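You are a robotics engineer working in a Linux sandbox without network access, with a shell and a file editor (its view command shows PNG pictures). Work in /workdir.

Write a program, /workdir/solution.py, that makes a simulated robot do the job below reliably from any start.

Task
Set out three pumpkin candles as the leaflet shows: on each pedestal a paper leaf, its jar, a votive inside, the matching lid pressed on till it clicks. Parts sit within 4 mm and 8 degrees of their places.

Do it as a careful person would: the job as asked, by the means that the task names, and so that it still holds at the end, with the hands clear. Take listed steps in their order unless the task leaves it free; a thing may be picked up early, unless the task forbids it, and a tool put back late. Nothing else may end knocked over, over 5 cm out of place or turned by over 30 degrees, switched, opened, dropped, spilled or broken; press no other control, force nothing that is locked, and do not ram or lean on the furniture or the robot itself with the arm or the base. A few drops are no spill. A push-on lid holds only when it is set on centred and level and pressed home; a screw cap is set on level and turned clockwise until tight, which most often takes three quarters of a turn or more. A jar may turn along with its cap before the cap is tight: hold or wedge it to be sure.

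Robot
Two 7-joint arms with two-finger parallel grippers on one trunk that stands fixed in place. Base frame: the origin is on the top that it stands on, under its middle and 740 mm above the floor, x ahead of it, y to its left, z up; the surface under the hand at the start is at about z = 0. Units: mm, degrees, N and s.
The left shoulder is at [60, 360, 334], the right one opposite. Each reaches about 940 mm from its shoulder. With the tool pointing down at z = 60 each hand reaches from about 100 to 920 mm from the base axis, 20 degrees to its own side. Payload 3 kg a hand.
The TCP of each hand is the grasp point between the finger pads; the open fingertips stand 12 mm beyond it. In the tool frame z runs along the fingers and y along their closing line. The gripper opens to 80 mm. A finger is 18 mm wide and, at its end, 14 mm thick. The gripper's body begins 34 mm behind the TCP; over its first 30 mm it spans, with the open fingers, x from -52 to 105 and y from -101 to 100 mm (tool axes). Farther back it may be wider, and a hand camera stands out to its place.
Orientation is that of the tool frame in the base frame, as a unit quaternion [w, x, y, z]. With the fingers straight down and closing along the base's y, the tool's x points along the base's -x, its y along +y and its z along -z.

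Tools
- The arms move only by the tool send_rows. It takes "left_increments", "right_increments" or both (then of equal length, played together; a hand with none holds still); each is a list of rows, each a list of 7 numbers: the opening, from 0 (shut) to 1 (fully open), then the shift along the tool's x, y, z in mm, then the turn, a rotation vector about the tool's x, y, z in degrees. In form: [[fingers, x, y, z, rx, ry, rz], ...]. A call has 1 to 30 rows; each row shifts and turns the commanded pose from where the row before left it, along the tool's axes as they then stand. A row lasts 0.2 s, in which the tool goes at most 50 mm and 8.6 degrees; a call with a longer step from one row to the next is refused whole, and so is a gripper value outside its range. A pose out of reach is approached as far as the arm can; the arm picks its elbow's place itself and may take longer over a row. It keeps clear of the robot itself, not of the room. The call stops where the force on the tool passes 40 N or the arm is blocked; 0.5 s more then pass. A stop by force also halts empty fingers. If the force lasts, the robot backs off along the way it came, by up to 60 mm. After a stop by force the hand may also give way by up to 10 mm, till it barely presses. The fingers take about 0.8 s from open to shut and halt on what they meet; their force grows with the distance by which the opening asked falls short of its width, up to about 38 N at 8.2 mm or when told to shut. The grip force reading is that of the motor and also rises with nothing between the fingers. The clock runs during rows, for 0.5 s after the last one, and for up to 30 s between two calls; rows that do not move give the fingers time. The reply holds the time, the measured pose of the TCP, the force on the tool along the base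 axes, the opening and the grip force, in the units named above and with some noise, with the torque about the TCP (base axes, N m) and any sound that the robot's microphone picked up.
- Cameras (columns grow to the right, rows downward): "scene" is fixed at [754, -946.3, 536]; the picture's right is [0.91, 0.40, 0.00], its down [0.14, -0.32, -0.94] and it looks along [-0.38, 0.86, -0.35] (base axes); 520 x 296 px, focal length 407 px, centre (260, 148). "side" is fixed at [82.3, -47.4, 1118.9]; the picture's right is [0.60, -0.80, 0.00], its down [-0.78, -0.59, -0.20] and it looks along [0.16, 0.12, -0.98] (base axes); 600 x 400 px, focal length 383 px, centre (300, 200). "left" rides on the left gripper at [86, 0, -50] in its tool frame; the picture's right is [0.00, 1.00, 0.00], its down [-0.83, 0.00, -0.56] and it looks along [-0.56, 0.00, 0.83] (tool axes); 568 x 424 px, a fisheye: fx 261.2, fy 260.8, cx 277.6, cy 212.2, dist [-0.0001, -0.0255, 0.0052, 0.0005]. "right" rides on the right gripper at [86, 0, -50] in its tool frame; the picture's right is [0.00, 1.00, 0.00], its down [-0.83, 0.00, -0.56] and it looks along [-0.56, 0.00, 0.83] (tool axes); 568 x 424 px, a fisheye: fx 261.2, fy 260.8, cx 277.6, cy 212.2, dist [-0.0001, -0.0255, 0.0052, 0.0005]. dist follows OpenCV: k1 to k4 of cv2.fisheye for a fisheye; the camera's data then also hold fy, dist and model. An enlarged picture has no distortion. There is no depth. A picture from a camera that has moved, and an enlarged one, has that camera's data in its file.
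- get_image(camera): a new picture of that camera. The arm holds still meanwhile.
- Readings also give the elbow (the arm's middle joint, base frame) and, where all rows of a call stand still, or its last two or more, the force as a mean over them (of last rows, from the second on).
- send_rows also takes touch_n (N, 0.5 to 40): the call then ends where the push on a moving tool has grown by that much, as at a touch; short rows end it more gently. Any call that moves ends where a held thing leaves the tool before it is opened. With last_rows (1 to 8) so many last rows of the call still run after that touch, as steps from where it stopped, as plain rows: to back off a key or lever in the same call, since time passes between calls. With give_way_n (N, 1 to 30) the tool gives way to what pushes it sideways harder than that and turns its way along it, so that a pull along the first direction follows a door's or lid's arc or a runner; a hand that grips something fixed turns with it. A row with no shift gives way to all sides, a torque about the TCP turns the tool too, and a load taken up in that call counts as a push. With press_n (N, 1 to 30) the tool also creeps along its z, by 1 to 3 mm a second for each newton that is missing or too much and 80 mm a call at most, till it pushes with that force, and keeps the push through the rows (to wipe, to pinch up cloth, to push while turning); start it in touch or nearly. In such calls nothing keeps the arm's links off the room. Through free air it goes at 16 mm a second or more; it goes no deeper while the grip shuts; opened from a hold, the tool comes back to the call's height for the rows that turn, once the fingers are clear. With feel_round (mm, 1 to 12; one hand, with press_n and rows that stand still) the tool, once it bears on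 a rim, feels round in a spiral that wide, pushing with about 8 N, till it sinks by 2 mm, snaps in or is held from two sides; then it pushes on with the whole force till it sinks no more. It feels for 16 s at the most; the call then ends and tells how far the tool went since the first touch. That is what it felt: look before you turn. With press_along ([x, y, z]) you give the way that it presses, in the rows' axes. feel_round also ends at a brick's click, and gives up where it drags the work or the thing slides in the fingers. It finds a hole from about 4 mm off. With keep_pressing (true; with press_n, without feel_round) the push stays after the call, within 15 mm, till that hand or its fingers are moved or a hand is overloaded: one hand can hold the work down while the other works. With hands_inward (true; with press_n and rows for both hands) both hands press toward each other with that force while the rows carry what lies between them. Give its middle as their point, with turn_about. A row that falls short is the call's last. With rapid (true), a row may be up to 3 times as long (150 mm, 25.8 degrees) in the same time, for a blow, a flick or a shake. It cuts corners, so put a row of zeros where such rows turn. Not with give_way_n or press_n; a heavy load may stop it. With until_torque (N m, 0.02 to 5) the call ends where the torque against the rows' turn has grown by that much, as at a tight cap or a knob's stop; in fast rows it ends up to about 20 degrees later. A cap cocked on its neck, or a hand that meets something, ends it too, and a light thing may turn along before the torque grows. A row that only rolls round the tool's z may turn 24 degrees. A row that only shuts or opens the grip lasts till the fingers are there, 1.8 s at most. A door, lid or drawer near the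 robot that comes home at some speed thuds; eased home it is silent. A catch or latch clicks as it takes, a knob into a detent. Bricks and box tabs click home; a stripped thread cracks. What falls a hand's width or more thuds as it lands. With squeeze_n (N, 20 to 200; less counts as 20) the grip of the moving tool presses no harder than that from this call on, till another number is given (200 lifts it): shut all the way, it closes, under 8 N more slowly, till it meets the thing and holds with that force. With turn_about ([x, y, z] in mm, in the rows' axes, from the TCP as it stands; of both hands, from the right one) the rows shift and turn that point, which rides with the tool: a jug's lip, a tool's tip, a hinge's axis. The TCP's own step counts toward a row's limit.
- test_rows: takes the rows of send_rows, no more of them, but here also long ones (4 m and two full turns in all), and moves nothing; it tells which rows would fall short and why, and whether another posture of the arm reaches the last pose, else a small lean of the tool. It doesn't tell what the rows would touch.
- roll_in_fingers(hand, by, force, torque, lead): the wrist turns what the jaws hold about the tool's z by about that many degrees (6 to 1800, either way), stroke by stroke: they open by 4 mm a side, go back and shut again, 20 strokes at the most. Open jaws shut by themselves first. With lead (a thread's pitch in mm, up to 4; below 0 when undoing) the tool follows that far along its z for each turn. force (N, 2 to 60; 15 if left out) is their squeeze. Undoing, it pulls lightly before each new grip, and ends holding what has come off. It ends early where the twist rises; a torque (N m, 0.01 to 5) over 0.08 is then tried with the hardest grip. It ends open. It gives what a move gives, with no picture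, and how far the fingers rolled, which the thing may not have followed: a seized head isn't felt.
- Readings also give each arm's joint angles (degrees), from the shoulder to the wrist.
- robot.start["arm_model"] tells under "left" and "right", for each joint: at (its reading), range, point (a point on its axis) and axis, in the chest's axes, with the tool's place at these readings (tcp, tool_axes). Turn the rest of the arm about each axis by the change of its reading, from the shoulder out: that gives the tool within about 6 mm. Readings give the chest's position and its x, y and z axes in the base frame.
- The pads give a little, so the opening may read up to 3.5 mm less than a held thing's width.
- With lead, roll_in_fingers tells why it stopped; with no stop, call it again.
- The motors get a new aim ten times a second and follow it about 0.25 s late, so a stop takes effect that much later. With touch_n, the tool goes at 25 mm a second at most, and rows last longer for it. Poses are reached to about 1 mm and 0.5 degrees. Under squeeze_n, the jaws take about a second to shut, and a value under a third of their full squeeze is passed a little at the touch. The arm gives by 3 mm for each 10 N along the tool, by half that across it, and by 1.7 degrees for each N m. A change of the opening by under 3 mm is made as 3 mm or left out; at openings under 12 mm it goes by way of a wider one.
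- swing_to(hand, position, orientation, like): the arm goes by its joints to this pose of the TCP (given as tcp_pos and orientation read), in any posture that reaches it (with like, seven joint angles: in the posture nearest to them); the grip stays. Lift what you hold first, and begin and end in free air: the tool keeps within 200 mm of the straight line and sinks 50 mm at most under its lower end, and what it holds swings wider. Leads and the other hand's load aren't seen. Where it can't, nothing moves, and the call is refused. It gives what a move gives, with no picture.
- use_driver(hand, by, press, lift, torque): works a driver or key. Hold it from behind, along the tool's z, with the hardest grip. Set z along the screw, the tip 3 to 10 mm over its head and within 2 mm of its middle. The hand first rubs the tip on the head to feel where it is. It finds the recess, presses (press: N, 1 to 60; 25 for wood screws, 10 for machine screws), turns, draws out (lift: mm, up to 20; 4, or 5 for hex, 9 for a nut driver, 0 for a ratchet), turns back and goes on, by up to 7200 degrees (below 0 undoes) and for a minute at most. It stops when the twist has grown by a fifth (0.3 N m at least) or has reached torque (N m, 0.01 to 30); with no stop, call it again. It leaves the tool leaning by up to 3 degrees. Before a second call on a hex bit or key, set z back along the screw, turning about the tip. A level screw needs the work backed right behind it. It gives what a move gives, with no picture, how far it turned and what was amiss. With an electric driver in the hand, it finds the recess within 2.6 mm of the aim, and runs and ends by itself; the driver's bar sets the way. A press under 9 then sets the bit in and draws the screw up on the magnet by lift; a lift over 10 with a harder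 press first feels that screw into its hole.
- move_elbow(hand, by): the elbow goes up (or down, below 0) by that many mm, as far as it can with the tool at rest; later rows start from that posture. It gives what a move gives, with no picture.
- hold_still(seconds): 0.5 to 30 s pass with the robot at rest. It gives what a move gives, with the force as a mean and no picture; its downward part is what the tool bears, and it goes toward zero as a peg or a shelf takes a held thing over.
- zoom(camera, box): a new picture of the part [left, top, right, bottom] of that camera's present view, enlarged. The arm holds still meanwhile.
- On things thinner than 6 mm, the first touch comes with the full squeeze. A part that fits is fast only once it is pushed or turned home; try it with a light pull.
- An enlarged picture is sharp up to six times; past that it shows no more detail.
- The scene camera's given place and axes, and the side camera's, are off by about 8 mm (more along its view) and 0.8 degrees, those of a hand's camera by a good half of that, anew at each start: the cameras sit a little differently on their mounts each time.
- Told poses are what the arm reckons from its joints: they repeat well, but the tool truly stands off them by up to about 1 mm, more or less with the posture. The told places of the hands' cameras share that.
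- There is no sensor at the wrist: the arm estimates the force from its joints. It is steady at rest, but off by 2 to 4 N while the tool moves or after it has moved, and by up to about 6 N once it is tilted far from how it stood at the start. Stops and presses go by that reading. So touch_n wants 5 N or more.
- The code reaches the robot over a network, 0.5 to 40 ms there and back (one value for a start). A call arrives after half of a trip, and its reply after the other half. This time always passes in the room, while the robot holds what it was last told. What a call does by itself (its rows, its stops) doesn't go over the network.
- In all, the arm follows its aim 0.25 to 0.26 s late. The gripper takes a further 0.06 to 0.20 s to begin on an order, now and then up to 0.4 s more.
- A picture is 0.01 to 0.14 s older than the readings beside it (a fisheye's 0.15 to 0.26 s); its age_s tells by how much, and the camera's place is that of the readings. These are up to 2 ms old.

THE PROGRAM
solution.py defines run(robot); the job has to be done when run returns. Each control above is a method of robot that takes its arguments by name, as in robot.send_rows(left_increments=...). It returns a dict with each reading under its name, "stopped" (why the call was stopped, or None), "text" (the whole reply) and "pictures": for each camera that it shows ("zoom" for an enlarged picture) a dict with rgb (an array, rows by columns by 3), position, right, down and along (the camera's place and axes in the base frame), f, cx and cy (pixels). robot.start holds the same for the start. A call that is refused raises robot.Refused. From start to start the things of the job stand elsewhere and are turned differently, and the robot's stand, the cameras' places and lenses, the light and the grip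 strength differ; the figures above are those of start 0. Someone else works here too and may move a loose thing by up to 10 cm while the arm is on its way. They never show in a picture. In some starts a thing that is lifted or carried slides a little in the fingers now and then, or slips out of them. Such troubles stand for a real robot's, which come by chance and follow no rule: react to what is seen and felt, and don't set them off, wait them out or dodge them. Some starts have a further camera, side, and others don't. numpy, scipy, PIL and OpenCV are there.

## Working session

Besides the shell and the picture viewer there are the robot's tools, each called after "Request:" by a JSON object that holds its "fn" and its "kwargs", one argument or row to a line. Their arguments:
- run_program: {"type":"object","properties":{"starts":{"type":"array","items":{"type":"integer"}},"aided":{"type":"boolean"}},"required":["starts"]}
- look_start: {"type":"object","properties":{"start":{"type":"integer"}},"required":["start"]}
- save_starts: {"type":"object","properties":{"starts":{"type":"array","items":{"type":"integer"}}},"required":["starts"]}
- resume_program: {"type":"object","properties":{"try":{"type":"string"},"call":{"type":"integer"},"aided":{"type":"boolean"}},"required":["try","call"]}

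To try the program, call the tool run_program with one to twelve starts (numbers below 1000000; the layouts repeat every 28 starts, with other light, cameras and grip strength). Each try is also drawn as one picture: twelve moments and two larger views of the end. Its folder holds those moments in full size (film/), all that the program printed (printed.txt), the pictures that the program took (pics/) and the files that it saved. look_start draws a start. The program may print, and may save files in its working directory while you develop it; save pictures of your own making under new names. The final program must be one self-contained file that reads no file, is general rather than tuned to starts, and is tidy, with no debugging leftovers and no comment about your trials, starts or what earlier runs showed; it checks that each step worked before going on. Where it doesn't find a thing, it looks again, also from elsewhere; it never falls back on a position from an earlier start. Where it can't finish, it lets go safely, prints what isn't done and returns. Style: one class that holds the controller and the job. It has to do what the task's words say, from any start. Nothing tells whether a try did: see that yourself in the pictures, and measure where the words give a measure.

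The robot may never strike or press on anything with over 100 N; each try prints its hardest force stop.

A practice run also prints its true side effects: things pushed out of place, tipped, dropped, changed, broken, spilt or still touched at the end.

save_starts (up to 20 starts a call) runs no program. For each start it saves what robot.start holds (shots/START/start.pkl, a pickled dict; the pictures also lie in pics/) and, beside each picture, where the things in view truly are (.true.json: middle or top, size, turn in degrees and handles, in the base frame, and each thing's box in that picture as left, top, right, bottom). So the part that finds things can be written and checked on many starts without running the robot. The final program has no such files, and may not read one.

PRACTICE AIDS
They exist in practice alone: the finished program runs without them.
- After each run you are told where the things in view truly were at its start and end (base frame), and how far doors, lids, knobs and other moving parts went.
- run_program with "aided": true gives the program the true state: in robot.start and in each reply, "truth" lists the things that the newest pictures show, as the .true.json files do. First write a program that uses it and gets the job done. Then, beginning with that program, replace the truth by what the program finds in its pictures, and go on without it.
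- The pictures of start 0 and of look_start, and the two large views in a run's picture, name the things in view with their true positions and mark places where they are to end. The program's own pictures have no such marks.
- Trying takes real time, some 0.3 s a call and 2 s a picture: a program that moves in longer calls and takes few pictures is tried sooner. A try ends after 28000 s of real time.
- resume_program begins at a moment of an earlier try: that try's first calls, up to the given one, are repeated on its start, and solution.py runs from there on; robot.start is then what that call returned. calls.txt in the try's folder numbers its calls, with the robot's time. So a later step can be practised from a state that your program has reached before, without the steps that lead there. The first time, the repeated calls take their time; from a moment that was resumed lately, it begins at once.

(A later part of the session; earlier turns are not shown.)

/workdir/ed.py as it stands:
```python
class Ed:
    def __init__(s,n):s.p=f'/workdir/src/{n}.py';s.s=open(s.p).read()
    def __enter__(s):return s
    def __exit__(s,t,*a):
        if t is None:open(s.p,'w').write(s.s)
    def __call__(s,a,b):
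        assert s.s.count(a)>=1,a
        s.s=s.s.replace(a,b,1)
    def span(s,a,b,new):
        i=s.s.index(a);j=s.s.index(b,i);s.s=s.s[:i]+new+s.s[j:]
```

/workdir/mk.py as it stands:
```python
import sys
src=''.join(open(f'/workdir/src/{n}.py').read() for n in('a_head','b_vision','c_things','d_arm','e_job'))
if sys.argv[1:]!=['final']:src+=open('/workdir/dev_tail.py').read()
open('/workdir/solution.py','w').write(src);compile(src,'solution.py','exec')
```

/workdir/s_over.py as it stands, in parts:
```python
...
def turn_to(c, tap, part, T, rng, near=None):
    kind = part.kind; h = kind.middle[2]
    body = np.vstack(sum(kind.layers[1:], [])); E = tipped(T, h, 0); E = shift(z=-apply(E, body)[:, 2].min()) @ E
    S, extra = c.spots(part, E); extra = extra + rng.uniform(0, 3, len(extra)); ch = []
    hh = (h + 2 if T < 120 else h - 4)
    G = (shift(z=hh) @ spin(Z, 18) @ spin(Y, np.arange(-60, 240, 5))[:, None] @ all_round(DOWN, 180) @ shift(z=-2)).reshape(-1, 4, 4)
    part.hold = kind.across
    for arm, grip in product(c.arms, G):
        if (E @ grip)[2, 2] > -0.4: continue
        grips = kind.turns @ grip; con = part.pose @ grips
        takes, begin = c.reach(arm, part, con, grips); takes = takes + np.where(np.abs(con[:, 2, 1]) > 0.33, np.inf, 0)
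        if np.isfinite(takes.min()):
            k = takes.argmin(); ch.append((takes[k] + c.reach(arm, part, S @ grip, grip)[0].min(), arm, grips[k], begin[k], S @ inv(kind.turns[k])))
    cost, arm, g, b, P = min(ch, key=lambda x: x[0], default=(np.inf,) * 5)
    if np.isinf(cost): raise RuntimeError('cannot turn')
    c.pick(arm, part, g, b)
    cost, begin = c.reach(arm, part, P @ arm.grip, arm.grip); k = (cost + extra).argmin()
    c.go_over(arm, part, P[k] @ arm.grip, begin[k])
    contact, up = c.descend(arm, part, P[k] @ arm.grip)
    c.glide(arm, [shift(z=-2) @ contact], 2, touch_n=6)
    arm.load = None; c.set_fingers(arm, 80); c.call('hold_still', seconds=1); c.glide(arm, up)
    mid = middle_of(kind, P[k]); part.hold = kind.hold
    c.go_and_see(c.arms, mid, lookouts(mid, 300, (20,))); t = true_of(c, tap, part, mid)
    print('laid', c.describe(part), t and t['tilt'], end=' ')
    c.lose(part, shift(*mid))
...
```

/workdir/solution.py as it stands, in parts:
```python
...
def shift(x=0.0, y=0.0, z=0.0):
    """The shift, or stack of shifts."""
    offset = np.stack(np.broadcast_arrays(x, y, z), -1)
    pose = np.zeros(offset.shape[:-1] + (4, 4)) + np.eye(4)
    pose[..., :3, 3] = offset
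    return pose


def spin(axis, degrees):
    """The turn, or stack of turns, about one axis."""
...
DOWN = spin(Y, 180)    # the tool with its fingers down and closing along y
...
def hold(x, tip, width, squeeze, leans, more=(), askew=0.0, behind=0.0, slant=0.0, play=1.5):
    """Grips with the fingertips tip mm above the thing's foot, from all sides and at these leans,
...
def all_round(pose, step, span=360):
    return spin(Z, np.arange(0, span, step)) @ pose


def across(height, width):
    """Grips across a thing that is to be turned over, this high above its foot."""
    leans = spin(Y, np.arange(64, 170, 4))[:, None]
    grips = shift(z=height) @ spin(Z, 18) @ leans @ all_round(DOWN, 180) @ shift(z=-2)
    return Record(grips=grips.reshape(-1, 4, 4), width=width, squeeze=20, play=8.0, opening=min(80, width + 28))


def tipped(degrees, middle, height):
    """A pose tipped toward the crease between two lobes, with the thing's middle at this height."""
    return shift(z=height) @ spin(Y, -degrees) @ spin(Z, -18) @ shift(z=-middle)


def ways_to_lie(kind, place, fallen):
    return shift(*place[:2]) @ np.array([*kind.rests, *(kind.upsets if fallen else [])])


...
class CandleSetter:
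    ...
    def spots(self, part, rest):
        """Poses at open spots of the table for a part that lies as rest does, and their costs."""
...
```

```bash
cd /workdir; python mk.py final; awk 'length>120{print FILENAME": "FNR": "length}' solution.py; python -m pyflakes solution.py 2>&1 | head; python - <<'E'
import re,ast
s=open('solution.py').read();t=ast.parse(s)
names=[n.name for n in ast.walk(t) if isinstance(n,ast.FunctionDef)]+[x.id for n in t.body if isinstance(n,ast.Assign) for tg in n.targets for x in ast.walk(tg) if isinstance(x,ast.Name)]
print([n for n in names if len(re.findall(r'\b'+n+r'\b',s))<2])
print(len(s.splitlines()))
E
sed -n 1,62p src/c_things.py; grep -n "^JAR" -A 32 src/c_things.py
```

```text
python3.13: No module named pyflakes
['__init__']
1775
# ---------------------------------------------------------------- the things
#
# A kind of thing has, in its own frame (z up, the origin under its middle):
#   layers    pieces whose outlines show in a picture, the topmost first
#   stress    what the first layer's edges count, and trust: what its colour counts
#   middle, reach, grain    a ball about it, and the size of the detail that tells it
#   reaches   how far each round of a fit looks for its edges
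#   proof     the quality of fit that shows it to be there
#   inside, fringe    points within it and about it, by which a large or flat thing is located
#   solids    what the arm must keep off, and balls: the same while it is carried
#   rests     the ways it may lie on the table, about its middle, and upsets: further ways after a fall
#   turns     the turns about z that leave it the same
#   hold      the ways to grip it
#   across    the same if it lies upside down, and edge: how it is then set down, to settle the right way up
#             or on its side

DOWN = spin(Y, 180)    # the tool with its fingers down and closing along y
LEANS = (0, 15, -15, 30, -24, 45, -33, 58, -45, 74, 90)
BY_THE_FOOT = [(90, 3), (100, 3), (-90, 3), (-95, 3), (-100, 3), (-105, 3), (-120, 6), (-135, 6)]    # of what lies


def hold(x, tip, width, squeeze, leans, more=(), askew=0.0, behind=0.0, slant=0.0, play=1.5):
    """Grips with the fingertips tip mm above the thing's foot, from all sides and at these leans,
    which raise the camera when above zero; more lists further pairs of lean and tip.  askew is the
    cost of closing along x instead of y, behind that of having the camera on the side of -x.
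    The fingers close squarely on a stem that slants toward x, and it turns by about play in them.
    The grips come as a coarse set and, for tight spots, as a fine one."""
    sets = []
    for chosen, step in ((leans, 18), (range(min(leans), max(leans), 7), 6)):
        stances = np.array([(lean, tip) for lean in chosen] + list(more))
        stance, yaw = lattice(range(len(stances)), range(0, 360, step)).T
        lean, low = stances[stance.astype(int)].T
        across = np.sin(np.radians(yaw))
        height = low + 12 * np.abs(np.cos(np.radians(lean))) + 9 * np.abs(np.sin(np.radians(lean)))
        grips = shift(x, 0, height) @ spin(Z, yaw) @ spin(X, slant * across) @ spin(Y, lean) @ DOWN
        cost = (lean / 30) ** 2 + 0.3 * (lean < 0) + 2 * (yaw % 18 > 0)
        sets.append(Record(grips=grips, stance=stance, yaw=yaw,
                           cost=cost + askew * across ** 2 + behind * (np.abs(yaw - 180) > 90)))
    return Record(sets=sets, grips=sets[0].grips, width=width, squeeze=squeeze, play=play, opening=min(80, width + 28))


FINGERTIPS = np.vstack([hold(x, 1, 0, 0, LEANS[:4]).grips for x in (0, 20, 40)])    # on a leaf's blade


def all_round(pose, step, span=360):
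    return spin(Z, np.arange(0, span, step)) @ pose


def across(height, width):
    """Grips across a thing that is to be turned over, this high above its foot."""
    leans = spin(Y, np.arange(64, 170, 4))[:, None]
    grips = shift(z=height) @ spin(Z, 18) @ leans @ all_round(DOWN, 180) @ shift(z=-2)
    return Record(grips=grips.reshape(-1, 4, 4), width=width, squeeze=20, play=8.0, opening=min(80, width + 28))


def tipped(degrees, middle, height):
    """A pose tipped toward the crease between two lobes, with the thing's middle at this height."""
    return shift(z=height) @ spin(Y, -degrees) @ spin(Z, -18) @ shift(z=-middle)


def ways_to_lie(kind, place, fallen):
    return shift(*place[:2]) @ np.array([*kind.rests, *(kind.upsets if fallen else [])])
96:JAR = Record(name='jar', stress=1.0, trust=0.5, middle=(0, 0, 24), reach=36, grain=1.0,
97-             layers=[[ring(20.7, 47.4)], [lobed(26.7, 48.3, 0.083)],
98-                     pumpkin([(20.8, 0.3), (24.4, 3), (27.3, 8), (29.6, 16), (30.3, 26), (29.7, 36), (28.2, 43),
99-                              (26.7, 48.3)], 0.083)],
100-             reaches=(4, 3, 2, 1.5, 1), proof=0.4,
101-             solids=[column(0, 0, 32, 0, 48)], balls=np.array([(0, 0, 24, 35.0)]),
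102-             rests=np.vstack([all_round(np.eye(4), 9, 36), all_round(tipped(86, 24, 28.7), 10)]),
103-             turns=all_round(np.eye(4), 36), hold=hold(0, 20, 57.5, 20, LEANS, BY_THE_FOOT),
104-             upsets=all_round(tipped(180, 24, 24.3), 9, 36), across=across(22, 58), edge=tipped(105, 24, 31.3))
105-VOTIVE = Record(name='votive', stress=2.5, trust=0.5, middle=(0, 0, 15), reach=24, grain=0.8,
106-                layers=[[drum(0.85, 30, 38)], [np.vstack([ring(17.8, 29.9), ring(18.5, 28.7)])],
107-                        [np.vstack([ring(18.5, 28.7), ring(18.25, 1.8), ring(17, 0)])]],
108-                reaches=(4, 3, 2, 1.5, 1), proof=0.4,
109-                solids=[column(0, 0, 21, 0, 38)], balls=np.array([(0, 0, 18, 21.0)]),
110-                rests=np.array([np.eye(4), *all_round(tipped(90, 15, 18.3), 10)]),
111-                turns=all_round(np.eye(4), 18), hold=hold(0, 19.5, 36, 20, LEANS, BY_THE_FOOT),
112-                upsets=[tipped(180, 15, 15), *all_round(tipped(151, 15, 21), 20)],
113-                across=across(11, 36), edge=tipped(105, 15, 21.5))
114-LID = Record(name='lid', stress=2.5, trust=0.5, middle=(0, 0, 20), reach=32, grain=0.9,
115-             layers=[tube([(0, 20.5, 7), (0, 26, 5.2), (0.85, 33, 4.75), (2.5, 40, 4.9), (6.7, 44.2, 5)], 5),
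116-                     pumpkin([(26.4, 6.6), (26.5, 9), (25.6, 13), (23.1, 16.5), (18.8, 19.5), (13.6, 22)], 0.07)
117-                     + [drum(18.8, 0, 7)]],
118-             reaches=(4, 3, 2, 1.5, 1), proof=0.4,
119-             solids=[column(0, 0, 29, 0, 22), column(2, 0, 11, 22, 51)], balls=np.array([(0, 0, 18, 29.0)]),
120-             rests=all_round(np.eye(4), 12), turns=all_round(np.eye(4), 360),
121-             hold=hold(3, 24.5, 9.2, 200, LEANS, askew=6.0, slant=17.0),
122-             upsets=all_round(tipped(130, 20, 15.2), 10), across=across(8, 52), edge=tipped(48, 8, 20))
123-
124-# The leaflet's plan, by pedestal: its place along the riser and its height, the leaf with its
125-# colour, its turn and how far its middle lies beyond the pedestal's, and the jar's colour.
126-PLAN = [Record(x=-135, top=40, leaf=MAPLE, leaf_colour='red', turn=-105, beyond=3.0, colour='pale'),
127-        Record(x=135, top=56, leaf=BIRCH, leaf_colour='green', turn=-70, beyond=3.7, colour='orange'),
128-        Record(x=0, top=75, leaf=OAK, leaf_colour='orange', turn=-80, beyond=1.7, colour='blue')]
```

```bash
cd /workdir; python - <<'E'
from ed import Ed
with Ed('c_things') as r:
    r('''#   hold      the ways to grip it
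#   across    the same if it lies upside down, and edge: how it is then set down, to settle the right way up
#             or on its side
''','''#   hold      the ways to grip it, and righting: the same if it lies upside down
''')
    r.span("def across(","def tipped(",'''def righting(height, width, edge):
    """Grips across a thing that is to be turned over, this high above its foot.  It is then set
    down in the pose edge, from which it settles upright or on its side."""
    leans = spin(Y, np.arange(64, 170, 4))[:, None]
    grips = shift(z=height) @ spin(Z, 18) @ leans @ all_round(DOWN, 180) @ shift(z=-2)
    return Record(grips=grips.reshape(-1, 4, 4), width=width, squeeze=20, play=8.0, opening=min(80, width + 28),
                  edge=edge)


''')
    r("across=across(22, 58), edge=tipped(105, 24, 31.3))","righting=righting(22, 58, tipped(105, 24, 31.3)))")
    r("across=across(11, 36), edge=tipped(105, 15, 21.5))","righting=righting(11, 36, tipped(105, 15, 21.5)))")
    r("across=across(8, 52), edge=tipped(48, 8, 20))","righting=righting(8, 52, tipped(48, 8, 20)))")
    r('''def ways_to_lie(kind, place, fallen):
''','''def ways_to_lie(kind, place, fallen):
    """The poses in which a thing may lie at a place on the table."""
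''')
with Ed('e_job') as r:
    r("self.spots(part, part.kind.edge)","self.spots(part, part.hold.edge)")
    r("part.kind.across if upset","part.kind.righting if upset")
    r('''        """Chooses the arm and the grip for a part that is upside down.  It is turned as far as the table
        lets the hand, and set on its edge; if there is no room for such a grip, it is first moved into the open."""''',
    '''        """Chooses the arm and the grip for a part that is upside down.  It is turned as far as the
        table lets the hand, and set on its edge; if there is no room for such a grip, it is first
        moved into the open."""''')
E
sed -i 's/kind.across/kind.righting/' s_over.py; python mk.py final; cp solution.py sol_045.py; rm -rf src_045; cp -r src src_045; awk 'length>120{print FILENAME": "FNR": "length}' solution.py; grep -n -i -E "pickle|open\(|truth|debug|trial|start [0-9]" solution.py; python -c "import solution; print('ok')"; python -c "print([(s,s%28) for s in range(2016,2028)])"
```

```text
ok
[(2016, 0), (2017, 1), (2018, 2), (2019, 3), (2020, 4), (2021, 5), (2022, 6), (2023, 7), (2024, 8), (2025, 9), (2026, 10), (2027, 11)]
```

Request:
{"fn": "run_program", "kwargs": {
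  "starts": [2016,2017,2018,2019,2020,2021,2022,2023,2024,2025]
}}

```text
start 2016: the program ran to its end; ended at 731 s after 544 calls; force stops 0; side effects: none; picture: runs/045_start2016/film.png
truly, at the start (base frame, mm): grey candle riser middle [307.0, 115.0, 38.0], turned -82.0 degrees; red maple paper leaf middle [457.0, 587.0, 25.0], turned 130.0 degrees; white pumpkin jar middle [160.0, 246.0, 24.0], turned 56.0 degrees; votive candle middle [123.0, 124.0, 19.0], turned 7.0 degrees; orange oak paper leaf middle [88.0, 584.0, 23.0], turned 135.0 degrees; blue pumpkin jar middle [526.0, -145.0, 24.0], turned 133.0 degrees; votive candle middle [156.0, -117.0, 19.0], turned -82.0 degrees; green birch paper leaf middle [210.0, 399.0, 14.0], turned -90.0 degrees; orange pumpkin jar middle [430.0, 440.0, 24.0], turned 61.0 degrees; votive candle middle [296.0, -121.0, 19.0], turned 30.0 degrees; white jar lid middle [491.0, 211.0, 25.0], turned 132.0 degrees; blue jar lid middle [628.0, -141.0, 25.0], turned 16.0 degrees; orange jar lid middle [473.0, -10.0, 25.0], turned 5.0 degrees; candle leaflet middle [660.0, 176.0, 133.0], turned -94.0 degrees; leaf rest middle [279.0, 527.0, 8.0], turned -88.0 degrees
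truly, at the end (base frame, mm): grey candle riser middle [307.0, 115.0, 38.0], turned -82.0 degrees; red maple paper leaf middle [284.0, 249.0, 54.0], turned 173.0 degrees; white pumpkin jar middle [289.0, 250.0, 65.0], turned 171.0 degrees; votive candle middle [307.0, 115.0, 101.0], turned -15.0 degrees; orange oak paper leaf middle [307.0, 115.0, 89.0], turned -162.0 degrees; blue pumpkin jar middle [307.0, 115.0, 100.0], turned 30.0 degrees; votive candle middle [328.0, -18.0, 82.0], turned -55.0 degrees; green birch paper leaf middle [321.0, -21.0, 70.0], turned -152.0 degrees; orange pumpkin jar middle [327.0, -18.0, 81.0], turned 64.0 degrees; votive candle middle [290.0, 249.0, 66.0], turned 79.0 degrees; white jar lid middle [289.0, 250.0, 107.0], turned -81.0 degrees; blue jar lid middle [307.0, 115.0, 142.0], turned -78.0 degrees; orange jar lid middle [327.0, -18.0, 123.0], turned -81.0 degrees
white jar: the fingers did not close on it
white jar: the white jar is not where it was
white jar: it slipped out of the fingers
red leaf: it has slid in the fingers
orange leaf: it slipped out of the fingers
white jar: it sits 1.0 mm and 6 degrees off
blue jar: it slipped out of the fingers
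All three candles are set out.

start 2017: the program ran to its end; ended at 570 s after 435 calls; force stops 0; side effects: none; picture: runs/045_start2017/film.png
truly, at the start (base frame, mm): grey candle riser middle [345.0, 130.0, 38.0], turned -90.0 degrees; red maple paper leaf middle [662.0, 466.0, 25.0], turned -126.0 degrees; white pumpkin jar middle [192.0, 102.0, 24.0], turned 104.0 degrees; votive candle middle [380.0, -149.0, 19.0], turned -17.0 degrees; orange oak paper leaf middle [227.0, 406.0, 14.0], turned -8.0 degrees; blue pumpkin jar middle [148.0, 222.0, 24.0], turned -103.0 degrees; votive candle middle [334.0, -244.0, 19.0], turned -124.0 degrees; green birch paper leaf middle [441.0, 550.0, 14.0], turned 156.0 degrees; orange pumpkin jar middle [485.0, 193.0, 24.0], turned 49.0 degrees; votive candle middle [163.0, -28.0, 19.0], turned 150.0 degrees; white jar lid middle [652.0, -217.0, 25.0], turned 86.0 degrees; blue jar lid middle [463.0, -2.0, 25.0], turned 159.0 degrees; orange jar lid middle [499.0, -95.0, 25.0], turned 86.0 degrees; candle leaflet middle [674.0, 136.0, 133.0], turned -93.0 degrees; leaf rest middle [460.0, 457.0, 8.0], turned -88.0 degrees
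truly, at the end (base frame, mm): grey candle riser middle [345.0, 130.0, 38.0], turned -90.0 degrees; red maple paper leaf middle [341.0, 266.0, 54.0], turned 165.0 degrees; white pumpkin jar middle [344.0, 266.0, 65.0], turned -161.0 degrees; votive candle middle [345.0, 265.0, 66.0], turned 16.0 degrees; orange oak paper leaf middle [345.0, 130.0, 89.0], turned -170.0 degrees; blue pumpkin jar middle [344.0, 129.0, 100.0], turned -89.0 degrees; votive candle middle [346.0, -6.0, 82.0], turned -111.0 degrees; green birch paper leaf middle [340.0, -6.0, 70.0], turned -161.0 degrees; orange pumpkin jar middle [346.0, -5.0, 81.0], turned 55.0 degrees; votive candle middle [344.0, 129.0, 101.0], turned 151.0 degrees; white jar lid middle [344.0, 266.0, 107.0], turned -89.0 degrees; blue jar lid middle [344.0, 129.0, 142.0], turned -90.0 degrees; orange jar lid middle [346.0, -5.0, 123.0], turned -90.0 degrees
green leaf: it has slid in the fingers
All three candles are set out.

start 2018: the program ran to its end; ended at 525 s after 413 calls; force stops 0; side effects: none; picture: runs/045_start2018/film.png
truly, at the start (base frame, mm): grey candle riser middle [338.0, 177.0, 38.0], turned -91.0 degrees; red maple paper leaf middle [596.0, 542.0, 23.0], turned -9.0 degrees; white pumpkin jar middle [223.0, 429.0, 24.0], turned -88.0 degrees; votive candle middle [113.0, -4.0, 19.0], turned 142.0 degrees; orange oak paper leaf middle [321.0, 642.0, 22.0], turned -79.0 degrees; blue pumpkin jar middle [481.0, 179.0, 24.0], turned 172.0 degrees; votive candle middle [299.0, -81.0, 19.0], turned -73.0 degrees; green birch paper leaf middle [444.0, 521.0, 30.0], turned -106.0 degrees; orange pumpkin jar middle [93.0, 211.0, 24.0], turned 13.0 degrees; votive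 candle middle [434.0, -257.0, 19.0], turned -125.0 degrees; white jar lid middle [510.0, -146.0, 25.0], turned -160.0 degrees; blue jar lid middle [377.0, -120.0, 25.0], turned 44.0 degrees; orange jar lid middle [243.0, -198.0, 25.0], turned -51.0 degrees; candle leaflet middle [663.0, 213.0, 133.0], turned -88.0 degrees
truly, at the end (base frame, mm): grey candle riser middle [338.0, 177.0, 38.0], turned -91.0 degrees; red maple paper leaf middle [338.0, 314.0, 54.0], turned 163.0 degrees; white pumpkin jar middle [341.0, 313.0, 65.0], turned -125.0 degrees; votive candle middle [336.0, 42.0, 82.0], turned -157.0 degrees; orange oak paper leaf middle [338.0, 177.0, 89.0], turned -171.0 degrees; blue pumpkin jar middle [339.0, 178.0, 100.0], turned -163.0 degrees; votive candle middle [341.0, 313.0, 66.0], turned 6.0 degrees; green birch paper leaf middle [329.0, 41.0, 70.0], turned -162.0 degrees; orange pumpkin jar middle [336.0, 42.0, 81.0], turned 53.0 degrees; votive candle middle [339.0, 177.0, 101.0], turned -83.0 degrees; white jar lid middle [341.0, 314.0, 107.0], turned -91.0 degrees; blue jar lid middle [339.0, 178.0, 142.0], turned -90.0 degrees; orange jar lid middle [336.0, 42.0, 123.0], turned -91.0 degrees
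orange jar: it sits 2.3 mm and 0 degrees off
All three candles are set out.

start 2019: the program ran to its end; ended at 541 s after 417 calls; force stops 0; side effects: none; picture: runs/045_start2019/film.png
truly, at the start (base frame, mm): grey candle riser middle [389.0, 186.0, 38.0], turned 81.0 degrees; red maple paper leaf middle [649.0, 501.0, 27.0], turned 16.0 degrees; white pumpkin jar middle [280.0, -68.0, 24.0], turned -98.0 degrees; votive candle middle [146.0, -63.0, 19.0], turned 23.0 degrees; orange oak paper leaf middle [292.0, 487.0, 28.0], turned -111.0 degrees; blue pumpkin jar middle [134.0, 16.0, 24.0], turned 176.0 degrees; votive candle middle [249.0, 246.0, 19.0], turned 144.0 degrees; green birch paper leaf middle [467.0, 472.0, 30.0], turned -93.0 degrees; orange pumpkin jar middle [135.0, 220.0, 24.0], turned -59.0 degrees; votive candle middle [297.0, -167.0, 19.0], turned -78.0 degrees; white jar lid middle [410.0, -76.0, 25.0], turned -83.0 degrees; blue jar lid middle [512.0, -173.0, 25.0], turned 173.0 degrees; orange jar lid middle [345.0, -293.0, 25.0], turned 165.0 degrees; candle leaflet middle [671.0, 104.0, 133.0], turned -93.0 degrees; leaf rest middle [471.0, 477.0, 8.0], turned -95.0 degrees
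truly, at the end (base frame, mm): grey candle riser middle [389.0, 186.0, 38.0], turned 81.0 degrees; red maple paper leaf middle [372.0, 52.0, 54.0], turned -24.0 degrees; white pumpkin jar middle [368.0, 54.0, 65.0], turned -27.0 degrees; votive candle middle [368.0, 54.0, 66.0], turned 62.0 degrees; orange oak paper leaf middle [390.0, 186.0, 89.0], turned 1.0 degrees; blue pumpkin jar middle [390.0, 187.0, 100.0], turned 154.0 degrees; votive candle middle [391.0, 186.0, 101.0], turned 142.0 degrees; green birch paper leaf middle [416.0, 320.0, 70.0], turned 10.0 degrees; orange pumpkin jar middle [412.0, 319.0, 81.0], turned -134.0 degrees; votive candle middle [414.0, 320.0, 82.0], turned 13.0 degrees; white jar lid middle [368.0, 54.0, 107.0], turned 82.0 degrees; blue jar lid middle [390.0, 187.0, 142.0], turned 81.0 degrees; orange jar lid middle [412.0, 319.0, 123.0], turned 82.0 degrees
orange jar: the orange jar is not where it was
All three candles are set out.

start 2020: the program ran to its end; ended at 544 s after 421 calls; force stops 0; side effects: none; picture: runs/045_start2020/film.png
truly, at the start (base frame, mm): grey candle riser middle [335.0, 156.0, 38.0], turned -88.0 degrees; red maple paper leaf middle [521.0, 489.0, 23.0], turned -81.0 degrees; white pumpkin jar middle [194.0, 316.0, 29.0], turned -70.0 degrees; votive candle middle [332.0, -124.0, 19.0], turned -72.0 degrees; blue pumpkin jar middle [172.0, 196.0, 24.0], turned -48.0 degrees; votive candle middle [144.0, -40.0, 19.0], turned 28.0 degrees; green birch paper leaf middle [350.0, 482.0, 26.0], turned -105.0 degrees; orange pumpkin jar middle [202.0, 88.0, 24.0], turned 112.0 degrees; votive candle middle [241.0, -271.0, 19.0], turned 112.0 degrees; white jar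 lid middle [409.0, -205.0, 25.0], turned -34.0 degrees; blue jar lid middle [454.0, 37.0, 25.0], turned -39.0 degrees; orange jar lid middle [586.0, -223.0, 25.0], turned 161.0 degrees; candle leaflet middle [641.0, 156.0, 133.0], turned -101.0 degrees
truly, at the end (base frame, mm): grey candle riser middle [335.0, 156.0, 38.0], turned -88.0 degrees; red maple paper leaf middle [326.0, 293.0, 54.0], turned 167.0 degrees; white pumpkin jar middle [329.0, 293.0, 65.0], turned -51.0 degrees; votive candle middle [335.0, 156.0, 101.0], turned -40.0 degrees; orange oak paper leaf middle [335.0, 157.0, 89.0], turned -168.0 degrees; blue pumpkin jar middle [336.0, 156.0, 100.0], turned -14.0 degrees; votive candle middle [330.0, 292.0, 66.0], turned 36.0 degrees; green birch paper leaf middle [337.0, 20.0, 70.0], turned -157.0 degrees; orange pumpkin jar middle [342.0, 22.0, 81.0], turned 166.0 degrees; votive candle middle [342.0, 23.0, 82.0], turned 146.0 degrees; white jar lid middle [329.0, 293.0, 107.0], turned -87.0 degrees; blue jar lid middle [336.0, 156.0, 142.0], turned -87.0 degrees; orange jar lid middle [342.0, 22.0, 123.0], turned -87.0 degrees
white jar: no grip reaches it
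All three candles are set out.

start 2021: the program ran to its end; ended at 691 s after 522 calls; force stops 0; side effects: none; picture: runs/045_start2021/film.png
truly, at the start (base frame, mm): grey candle riser middle [434.0, 125.0, 38.0], turned -82.0 degrees; red maple paper leaf middle [476.0, 525.0, 25.0], turned 99.0 degrees; white pumpkin jar middle [237.0, 307.0, 24.0], turned -51.0 degrees; votive candle middle [409.0, -135.0, 19.0], turned 2.0 degrees; orange oak paper leaf middle [144.0, 562.0, 30.0], turned -83.0 degrees; blue pumpkin jar middle [263.0, 181.0, 24.0], turned -118.0 degrees; votive candle middle [291.0, 23.0, 19.0], turned 153.0 degrees; green birch paper leaf middle [298.0, 496.0, 30.0], turned -91.0 degrees; orange pumpkin jar middle [166.0, 174.0, 24.0], turned -24.0 degrees; votive candle middle [373.0, -215.0, 19.0], turned -145.0 degrees; white jar lid middle [285.0, -186.0, 25.0], turned -36.0 degrees; blue jar lid middle [102.0, -20.0, 25.0], turned -32.0 degrees; orange jar lid middle [587.0, -169.0, 25.0], turned -153.0 degrees; candle leaflet middle [675.0, 201.0, 133.0], turned -87.0 degrees
truly, at the end (base frame, mm): grey candle riser middle [434.0, 125.0, 38.0], turned -82.0 degrees; red maple paper leaf middle [411.0, 259.0, 54.0], turned 173.0 degrees; white pumpkin jar middle [415.0, 260.0, 65.0], turned -82.0 degrees; votive candle middle [455.0, -8.0, 82.0], turned 8.0 degrees; orange oak paper leaf middle [434.0, 125.0, 89.0], turned -162.0 degrees; blue pumpkin jar middle [434.0, 124.0, 100.0], turned 26.0 degrees; votive candle middle [414.0, 260.0, 66.0], turned -120.0 degrees; green birch paper leaf middle [449.0, -10.0, 70.0], turned -151.0 degrees; orange pumpkin jar middle [454.0, -8.0, 81.0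], turned -118.0 degrees; votive candle middle [434.0, 124.0, 101.0], turned -91.0 degrees; white jar lid middle [415.0, 260.0, 107.0], turned -81.0 degrees; blue jar lid middle [434.0, 124.0, 142.0], turned -80.0 degrees; orange jar lid middle [454.0, -8.0, 123.0], turned -81.0 degrees
blue jar: it slipped out of the fingers
votive for the blue jar: it slipped out of the fingers
blue lid: it lies otherwise than it seemed
blue lid: it lies otherwise than it seemed
blue lid: it lies otherwise than it seemed
blue lid: it lies otherwise than it seemed
All three candles are set out.

start 2022: the program ran to its end; ended at 515 s after 415 calls; force stops 0; side effects: none; picture: runs/045_start2022/film.png
truly, at the start (base frame, mm): grey candle riser middle [326.0, -119.0, 38.0], turned -86.0 degrees; red maple paper leaf middle [521.0, 223.0, 24.0], turned 14.0 degrees; white pumpkin jar middle [464.0, 12.0, 24.0], turned -105.0 degrees; votive candle middle [195.0, -292.0, 19.0], turned 72.0 degrees; orange oak paper leaf middle [126.0, 128.0, 22.0], turned 106.0 degrees; blue pumpkin jar middle [179.0, -191.0, 24.0], turned -32.0 degrees; votive candle middle [466.0, -313.0, 19.0], turned -45.0 degrees; green birch paper leaf middle [335.0, 267.0, 22.0], turned -9.0 degrees; orange pumpkin jar middle [189.0, -64.0, 24.0], turned 10.0 degrees; votive candle middle [461.0, -230.0, 19.0], turned 128.0 degrees; white jar lid middle [460.0, -133.0, 25.0], turned 116.0 degrees; blue jar lid middle [362.0, -396.0, 25.0], turned -144.0 degrees; orange jar lid middle [258.0, -385.0, 25.0], turned 128.0 degrees; candle leaflet middle [647.0, -125.0, 133.0], turned -89.0 degrees; leaf rest middle [322.0, 195.0, 8.0], turned -85.0 degrees
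truly, at the end (base frame, mm): grey candle riser middle [326.0, -119.0, 38.0], turned -86.0 degrees; red maple paper leaf middle [313.0, 16.0, 54.0], turned 169.0 degrees; white pumpkin jar middle [318.0, 16.0, 65.0], turned -13.0 degrees; votive candle middle [318.0, 16.0, 66.0], turned 54.0 degrees; orange oak paper leaf middle [326.0, -119.0, 89.0], turned -165.0 degrees; blue pumpkin jar middle [327.0, -118.0, 100.0], turned -50.0 degrees; votive candle middle [336.0, -253.0, 82.0], turned -4.0 degrees; green birch paper leaf middle [332.0, -256.0, 70.0], turned -156.0 degrees; orange pumpkin jar middle [337.0, -253.0, 81.0], turned -49.0 degrees; votive candle middle [327.0, -119.0, 101.0], turned 151.0 degrees; white jar lid middle [318.0, 16.0, 107.0], turned -85.0 degrees; blue jar lid middle [327.0, -118.0, 142.0], turned -86.0 degrees; orange jar lid middle [337.0, -253.0, 123.0], turned -85.0 degrees
orange leaf: it sits 17.9 mm and 17 degrees off
All three candles are set out.

start 2023: the program ran to its end; ended at 550 s after 432 calls; force stops 0; side effects: none; picture: runs/045_start2023/film.png
truly, at the start (base frame, mm): grey candle riser middle [348.0, -133.0, 38.0], turned -92.0 degrees; red maple paper leaf middle [479.0, 331.0, 22.0], turned 105.0 degrees; white pumpkin jar middle [490.0, -62.0, 24.0], turned -88.0 degrees; votive candle middle [213.0, -292.0, 19.0], turned -137.0 degrees; orange oak paper leaf middle [158.0, 140.0, 14.0], turned -125.0 degrees; blue pumpkin jar middle [89.0, -136.0, 24.0], turned 103.0 degrees; votive candle middle [268.0, -513.0, 19.0], turned 27.0 degrees; green birch paper leaf middle [320.0, 190.0, 26.0], turned 5.0 degrees; orange pumpkin jar middle [191.0, -17.0, 24.0], turned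 -7.0 degrees; votive candle middle [491.0, -317.0, 19.0], turned 135.0 degrees; white jar lid middle [455.0, -182.0, 25.0], turned -3.0 degrees; blue jar lid middle [215.0, -388.0, 25.0], turned 52.0 degrees; orange jar lid middle [376.0, -413.0, 25.0], turned -20.0 degrees; candle leaflet middle [673.0, -166.0, 133.0], turned -94.0 degrees
truly, at the end (base frame, mm): grey candle riser middle [348.0, -133.0, 38.0], turned -92.0 degrees; red maple paper leaf middle [350.0, 3.0, 54.0], turned 163.0 degrees; white pumpkin jar middle [354.0, 2.0, 65.0], turned -56.0 degrees; votive candle middle [344.0, -267.0, 82.0], turned -134.0 degrees; orange oak paper leaf middle [348.0, -134.0, 89.0], turned -172.0 degrees; blue pumpkin jar middle [348.0, -136.0, 100.0], turned -164.0 degrees; votive candle middle [354.0, 3.0, 66.0], turned 133.0 degrees; green birch paper leaf middle [339.0, -269.0, 70.0], turned -162.0 degrees; orange pumpkin jar middle [344.0, -267.0, 81.0], turned 89.0 degrees; votive candle middle [348.0, -136.0, 101.0], turned 160.0 degrees; white jar lid middle [354.0, 2.0, 107.0], turned -91.0 degrees; blue jar lid middle [348.0, -136.0, 142.0], turned -96.0 degrees; orange jar lid middle [344.0, -267.0, 123.0], turned -93.0 degrees
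orange jar: the hand met something on its way down
orange jar: the orange jar is not where it was
All three candles are set out.

start 2024: the program ran to its end; ended at 901 s after 575 calls; force stops 0; side effects: none; picture: runs/045_start2024/film.png
truly, at the start (base frame, mm): grey candle riser middle [320.0, 94.0, 38.0], turned -90.0 degrees; red maple paper leaf middle [513.0, 569.0, 22.0], turned -37.0 degrees; white pumpkin jar middle [494.0, 199.0, 24.0], turned -46.0 degrees; votive candle middle [325.0, -147.0, 19.0], turned -139.0 degrees; orange oak paper leaf middle [224.0, 443.0, 28.0], turned -57.0 degrees; blue pumpkin jar middle [193.0, 34.0, 24.0], turned 93.0 degrees; votive candle middle [121.0, -181.0, 19.0], turned -122.0 degrees; green birch paper leaf middle [361.0, 482.0, 30.0], turned -83.0 degrees; orange pumpkin jar middle [158.0, 168.0, 24.0], turned -135.0 degrees; votive candle middle [389.0, -202.0, 19.0], turned 97.0 degrees; white jar lid middle [595.0, -140.0, 25.0], turned -26.0 degrees; blue jar lid middle [533.0, -272.0, 25.0], turned -126.0 degrees; orange jar lid middle [227.0, -136.0, 25.0], turned 88.0 degrees; candle leaflet middle [667.0, 159.0, 133.0], turned -91.0 degrees
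truly, at the end (base frame, mm): grey candle riser middle [320.0, 94.0, 38.0], turned -90.0 degrees; red maple paper leaf middle [314.0, 230.0, 54.0], turned 166.0 degrees; white pumpkin jar middle [319.0, 229.0, 65.0], turned -53.0 degrees; votive candle middle [320.0, 94.0, 101.0], turned -178.0 degrees; orange oak paper leaf middle [318.0, 95.0, 89.0], turned -169.0 degrees; blue pumpkin jar middle [320.0, 94.0, 100.0], turned 91.0 degrees; votive candle middle [546.0, 101.0, 18.0], turned 9.0 degrees; green birch paper leaf middle [315.0, -43.0, 70.0], turned -160.0 degrees; orange pumpkin jar middle [322.0, -41.0, 81.0], turned 126.0 degrees; votive candle middle [322.0, -40.0, 82.0], turned 89.0 degrees; white jar lid middle [595.0, -140.0, 25.0], turned -26.0 degrees; blue jar lid middle [320.0, 94.0, 142.0], turned -89.0 degrees; orange jar lid middle [322.0, -41.0, 123.0], turned -89.0 degrees
white jar: the hand met something on its way down
white jar: the white jar is not where it was
votive for the white jar: it slipped out of the fingers
votive for the white jar: it was not found
votive for the white jar: no grip reaches it
votive for the white jar: no grip reaches it
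votive for the white jar: the arm found no way there
votive for the white jar: the arm found no way there
votive for the white jar: the arm found no way there
votive for the white jar: the arm found no way there
votive for the white jar: the arm found no way there
votive for the white jar: the arm found no way there
votive for the white jar: the arm found no way there
votive for the white jar: the arm found no way there
votive for the white jar: it lies otherwise than it seemed
votive for the white jar: no grip reaches it
votive for the white jar: no grip reaches it
votive for the white jar: no grip reaches it
votive for the white jar: no grip reaches it
votive for the white jar: no grip reaches it
votive for the white jar: no grip reaches it
votive for the white jar: no grip reaches it
Not done: votive for the white jar, white lid

start 2025: the program ran to its end; ended at 542 s after 424 calls; force stops 0; side effects: none; picture: runs/045_start2025/film.png
truly, at the start (base frame, mm): grey candle riser middle [297.0, 199.0, 38.0], turned -94.0 degrees; red maple paper leaf middle [536.0, 613.0, 23.0], turned 111.0 degrees; white pumpkin jar middle [267.0, 446.0, 24.0], turned 37.0 degrees; votive candle middle [452.0, -228.0, 19.0], turned 103.0 degrees; orange oak paper leaf middle [157.0, 690.0, 24.0], turned 94.0 degrees; blue pumpkin jar middle [272.0, -188.0, 24.0], turned -171.0 degrees; votive candle middle [419.0, 56.0, 19.0], turned -47.0 degrees; green birch paper leaf middle [318.0, 693.0, 14.0], turned -65.0 degrees; orange pumpkin jar middle [44.0, 196.0, 24.0], turned -41.0 degrees; votive candle middle [409.0, 198.0, 19.0], turned 16.0 degrees; white jar lid middle [37.0, 100.0, 25.0], turned -129.0 degrees; blue jar lid middle [396.0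, -99.0, 25.0], turned -164.0 degrees; orange jar lid middle [291.0, -68.0, 25.0], turned 149.0 degrees; candle leaflet middle [597.0, 218.0, 133.0], turned -96.0 degrees; leaf rest middle [331.0, 600.0, 8.0], turned -98.0 degrees
truly, at the end (base frame, mm): grey candle riser middle [297.0, 199.0, 38.0], turned -94.0 degrees; red maple paper leaf middle [304.0, 335.0, 54.0], turned 161.0 degrees; white pumpkin jar middle [306.0, 335.0, 65.0], turned -21.0 degrees; votive candle middle [307.0, 334.0, 66.0], turned 151.0 degrees; orange oak paper leaf middle [297.0, 200.0, 89.0], turned -174.0 degrees; blue pumpkin jar middle [298.0, 200.0, 100.0], turned -58.0 degrees; votive candle middle [298.0, 200.0, 101.0], turned -41.0 degrees; green birch paper leaf middle [283.0, 63.0, 70.0], turned -164.0 degrees; orange pumpkin jar middle [289.0, 63.0, 81.0], turned 90.0 degrees; votive candle middle [288.0, 63.0, 82.0], turned -56.0 degrees; white jar lid middle [306.0, 335.0, 107.0], turned -94.0 degrees; blue jar lid middle [298.0, 200.0, 142.0], turned -93.0 degrees; orange jar lid middle [289.0, 63.0, 123.0], turned -94.0 degrees
All three candles are set out.
```

```bash
cd /workdir; ls; cmp solution.py sol_045.py && echo same; wc -l src/*.py; ls -d */ | head -50
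```

```text
__pycache__
base.py
cal0.npy
cal20.npy
conv.py
dev_tail.py
ed.py
kin.py
leaves.pkl
lib.py
lids.pkl
m_birch.py
m_col.py
m_col2.py
m_collect.py
m_env.py
m_eye.py
m_goal.py
m_goal2.py
m_jar.py
m_leaf.py
m_leaf2.py
m_pad.py
m_pad2.py
m_parts.py
m_ris.py
m_riser.py
m_shape.py
m_stalk.py
m_vot.py
mk.py
mkdev.py
mkreplay.py
mont.py
mounts.pkl
pc.py
pics
pk.py
route.pkl
routes.pkl
rp.py
runs
s_drop.py
s_over.py
s_peek.py
s_sag.py
sc.py
self.pkl
shapes0.py
shots
sol_033.py
sol_045.py
solution.py
src
src_014
src_027
src_030
src_033
src_040
src_044
src_045
start0
sv.py
t_188.py
t_234.py
t_bias.py
t_cal.py
t_cls.py
t_dbg.py
t_de.py
t_down.py
t_drag.py
t_droop.py
t_ev.py
t_fix.py
t_flip.py
t_flip2.py
t_fp.py
t_fs.py
t_grip.py
t_grip2.py
t_ik.py
t_judge.py
t_lab.py
t_leaflet.py
t_leaflet2.py
t_lf3.py
t_lf4.py
t_lid.py
t_lid2.py
t_lid3.py
t_lidgrip.py
t_lie.py
t_mg.py
t_mg2.py
t_mg3.py
t_mouth.py
t_moved.py
t_near.py
t_one.py
t_ov.py
t_ov2.py
t_ov3.py
t_pl.py
t_plan.py
t_post.py
t_pre.py
t_probe.py
t_q.py
t_rand.py
t_rb.py
t_rec.py
t_ref.py
t_regr.py
t_rel.py
t_rel2.py
t_rest.py
t_route.py
t_route2.py
t_route3.py
t_route4.py
t_scan.py
t_self.py
t_self2.py
t_self3.py
t_self4.py
t_self5.py
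t_shape.py
t_show.py
t_slip.py
t_slips.py
t_stat.py
t_stem.py
t_swing.py
t_swing2.py
t_swung.py
t_tight.py
t_top.py
t_trace.py
t_track.py
t_txt.py
t_vis.py
t_vot.py
t_wall.py
t_why.py
tp.sh
tr.py
v
views_jar.pkl
views_leaf.pkl
views_lid.pkl
views_votive.pkl
vis.py
vs.py
x_lid.py
same
  148 src/a_head.py
  331 src/b_vision.py
  145 src/c_things.py
  245 src/d_arm.py
  908 src/e_job.py
 1777 total
__pycache__/
pics/
runs/
shots/
src/
src_014/
src_027/
src_030/
src_033/
src_040/
src_044/
src_045/
start0/
v/
```

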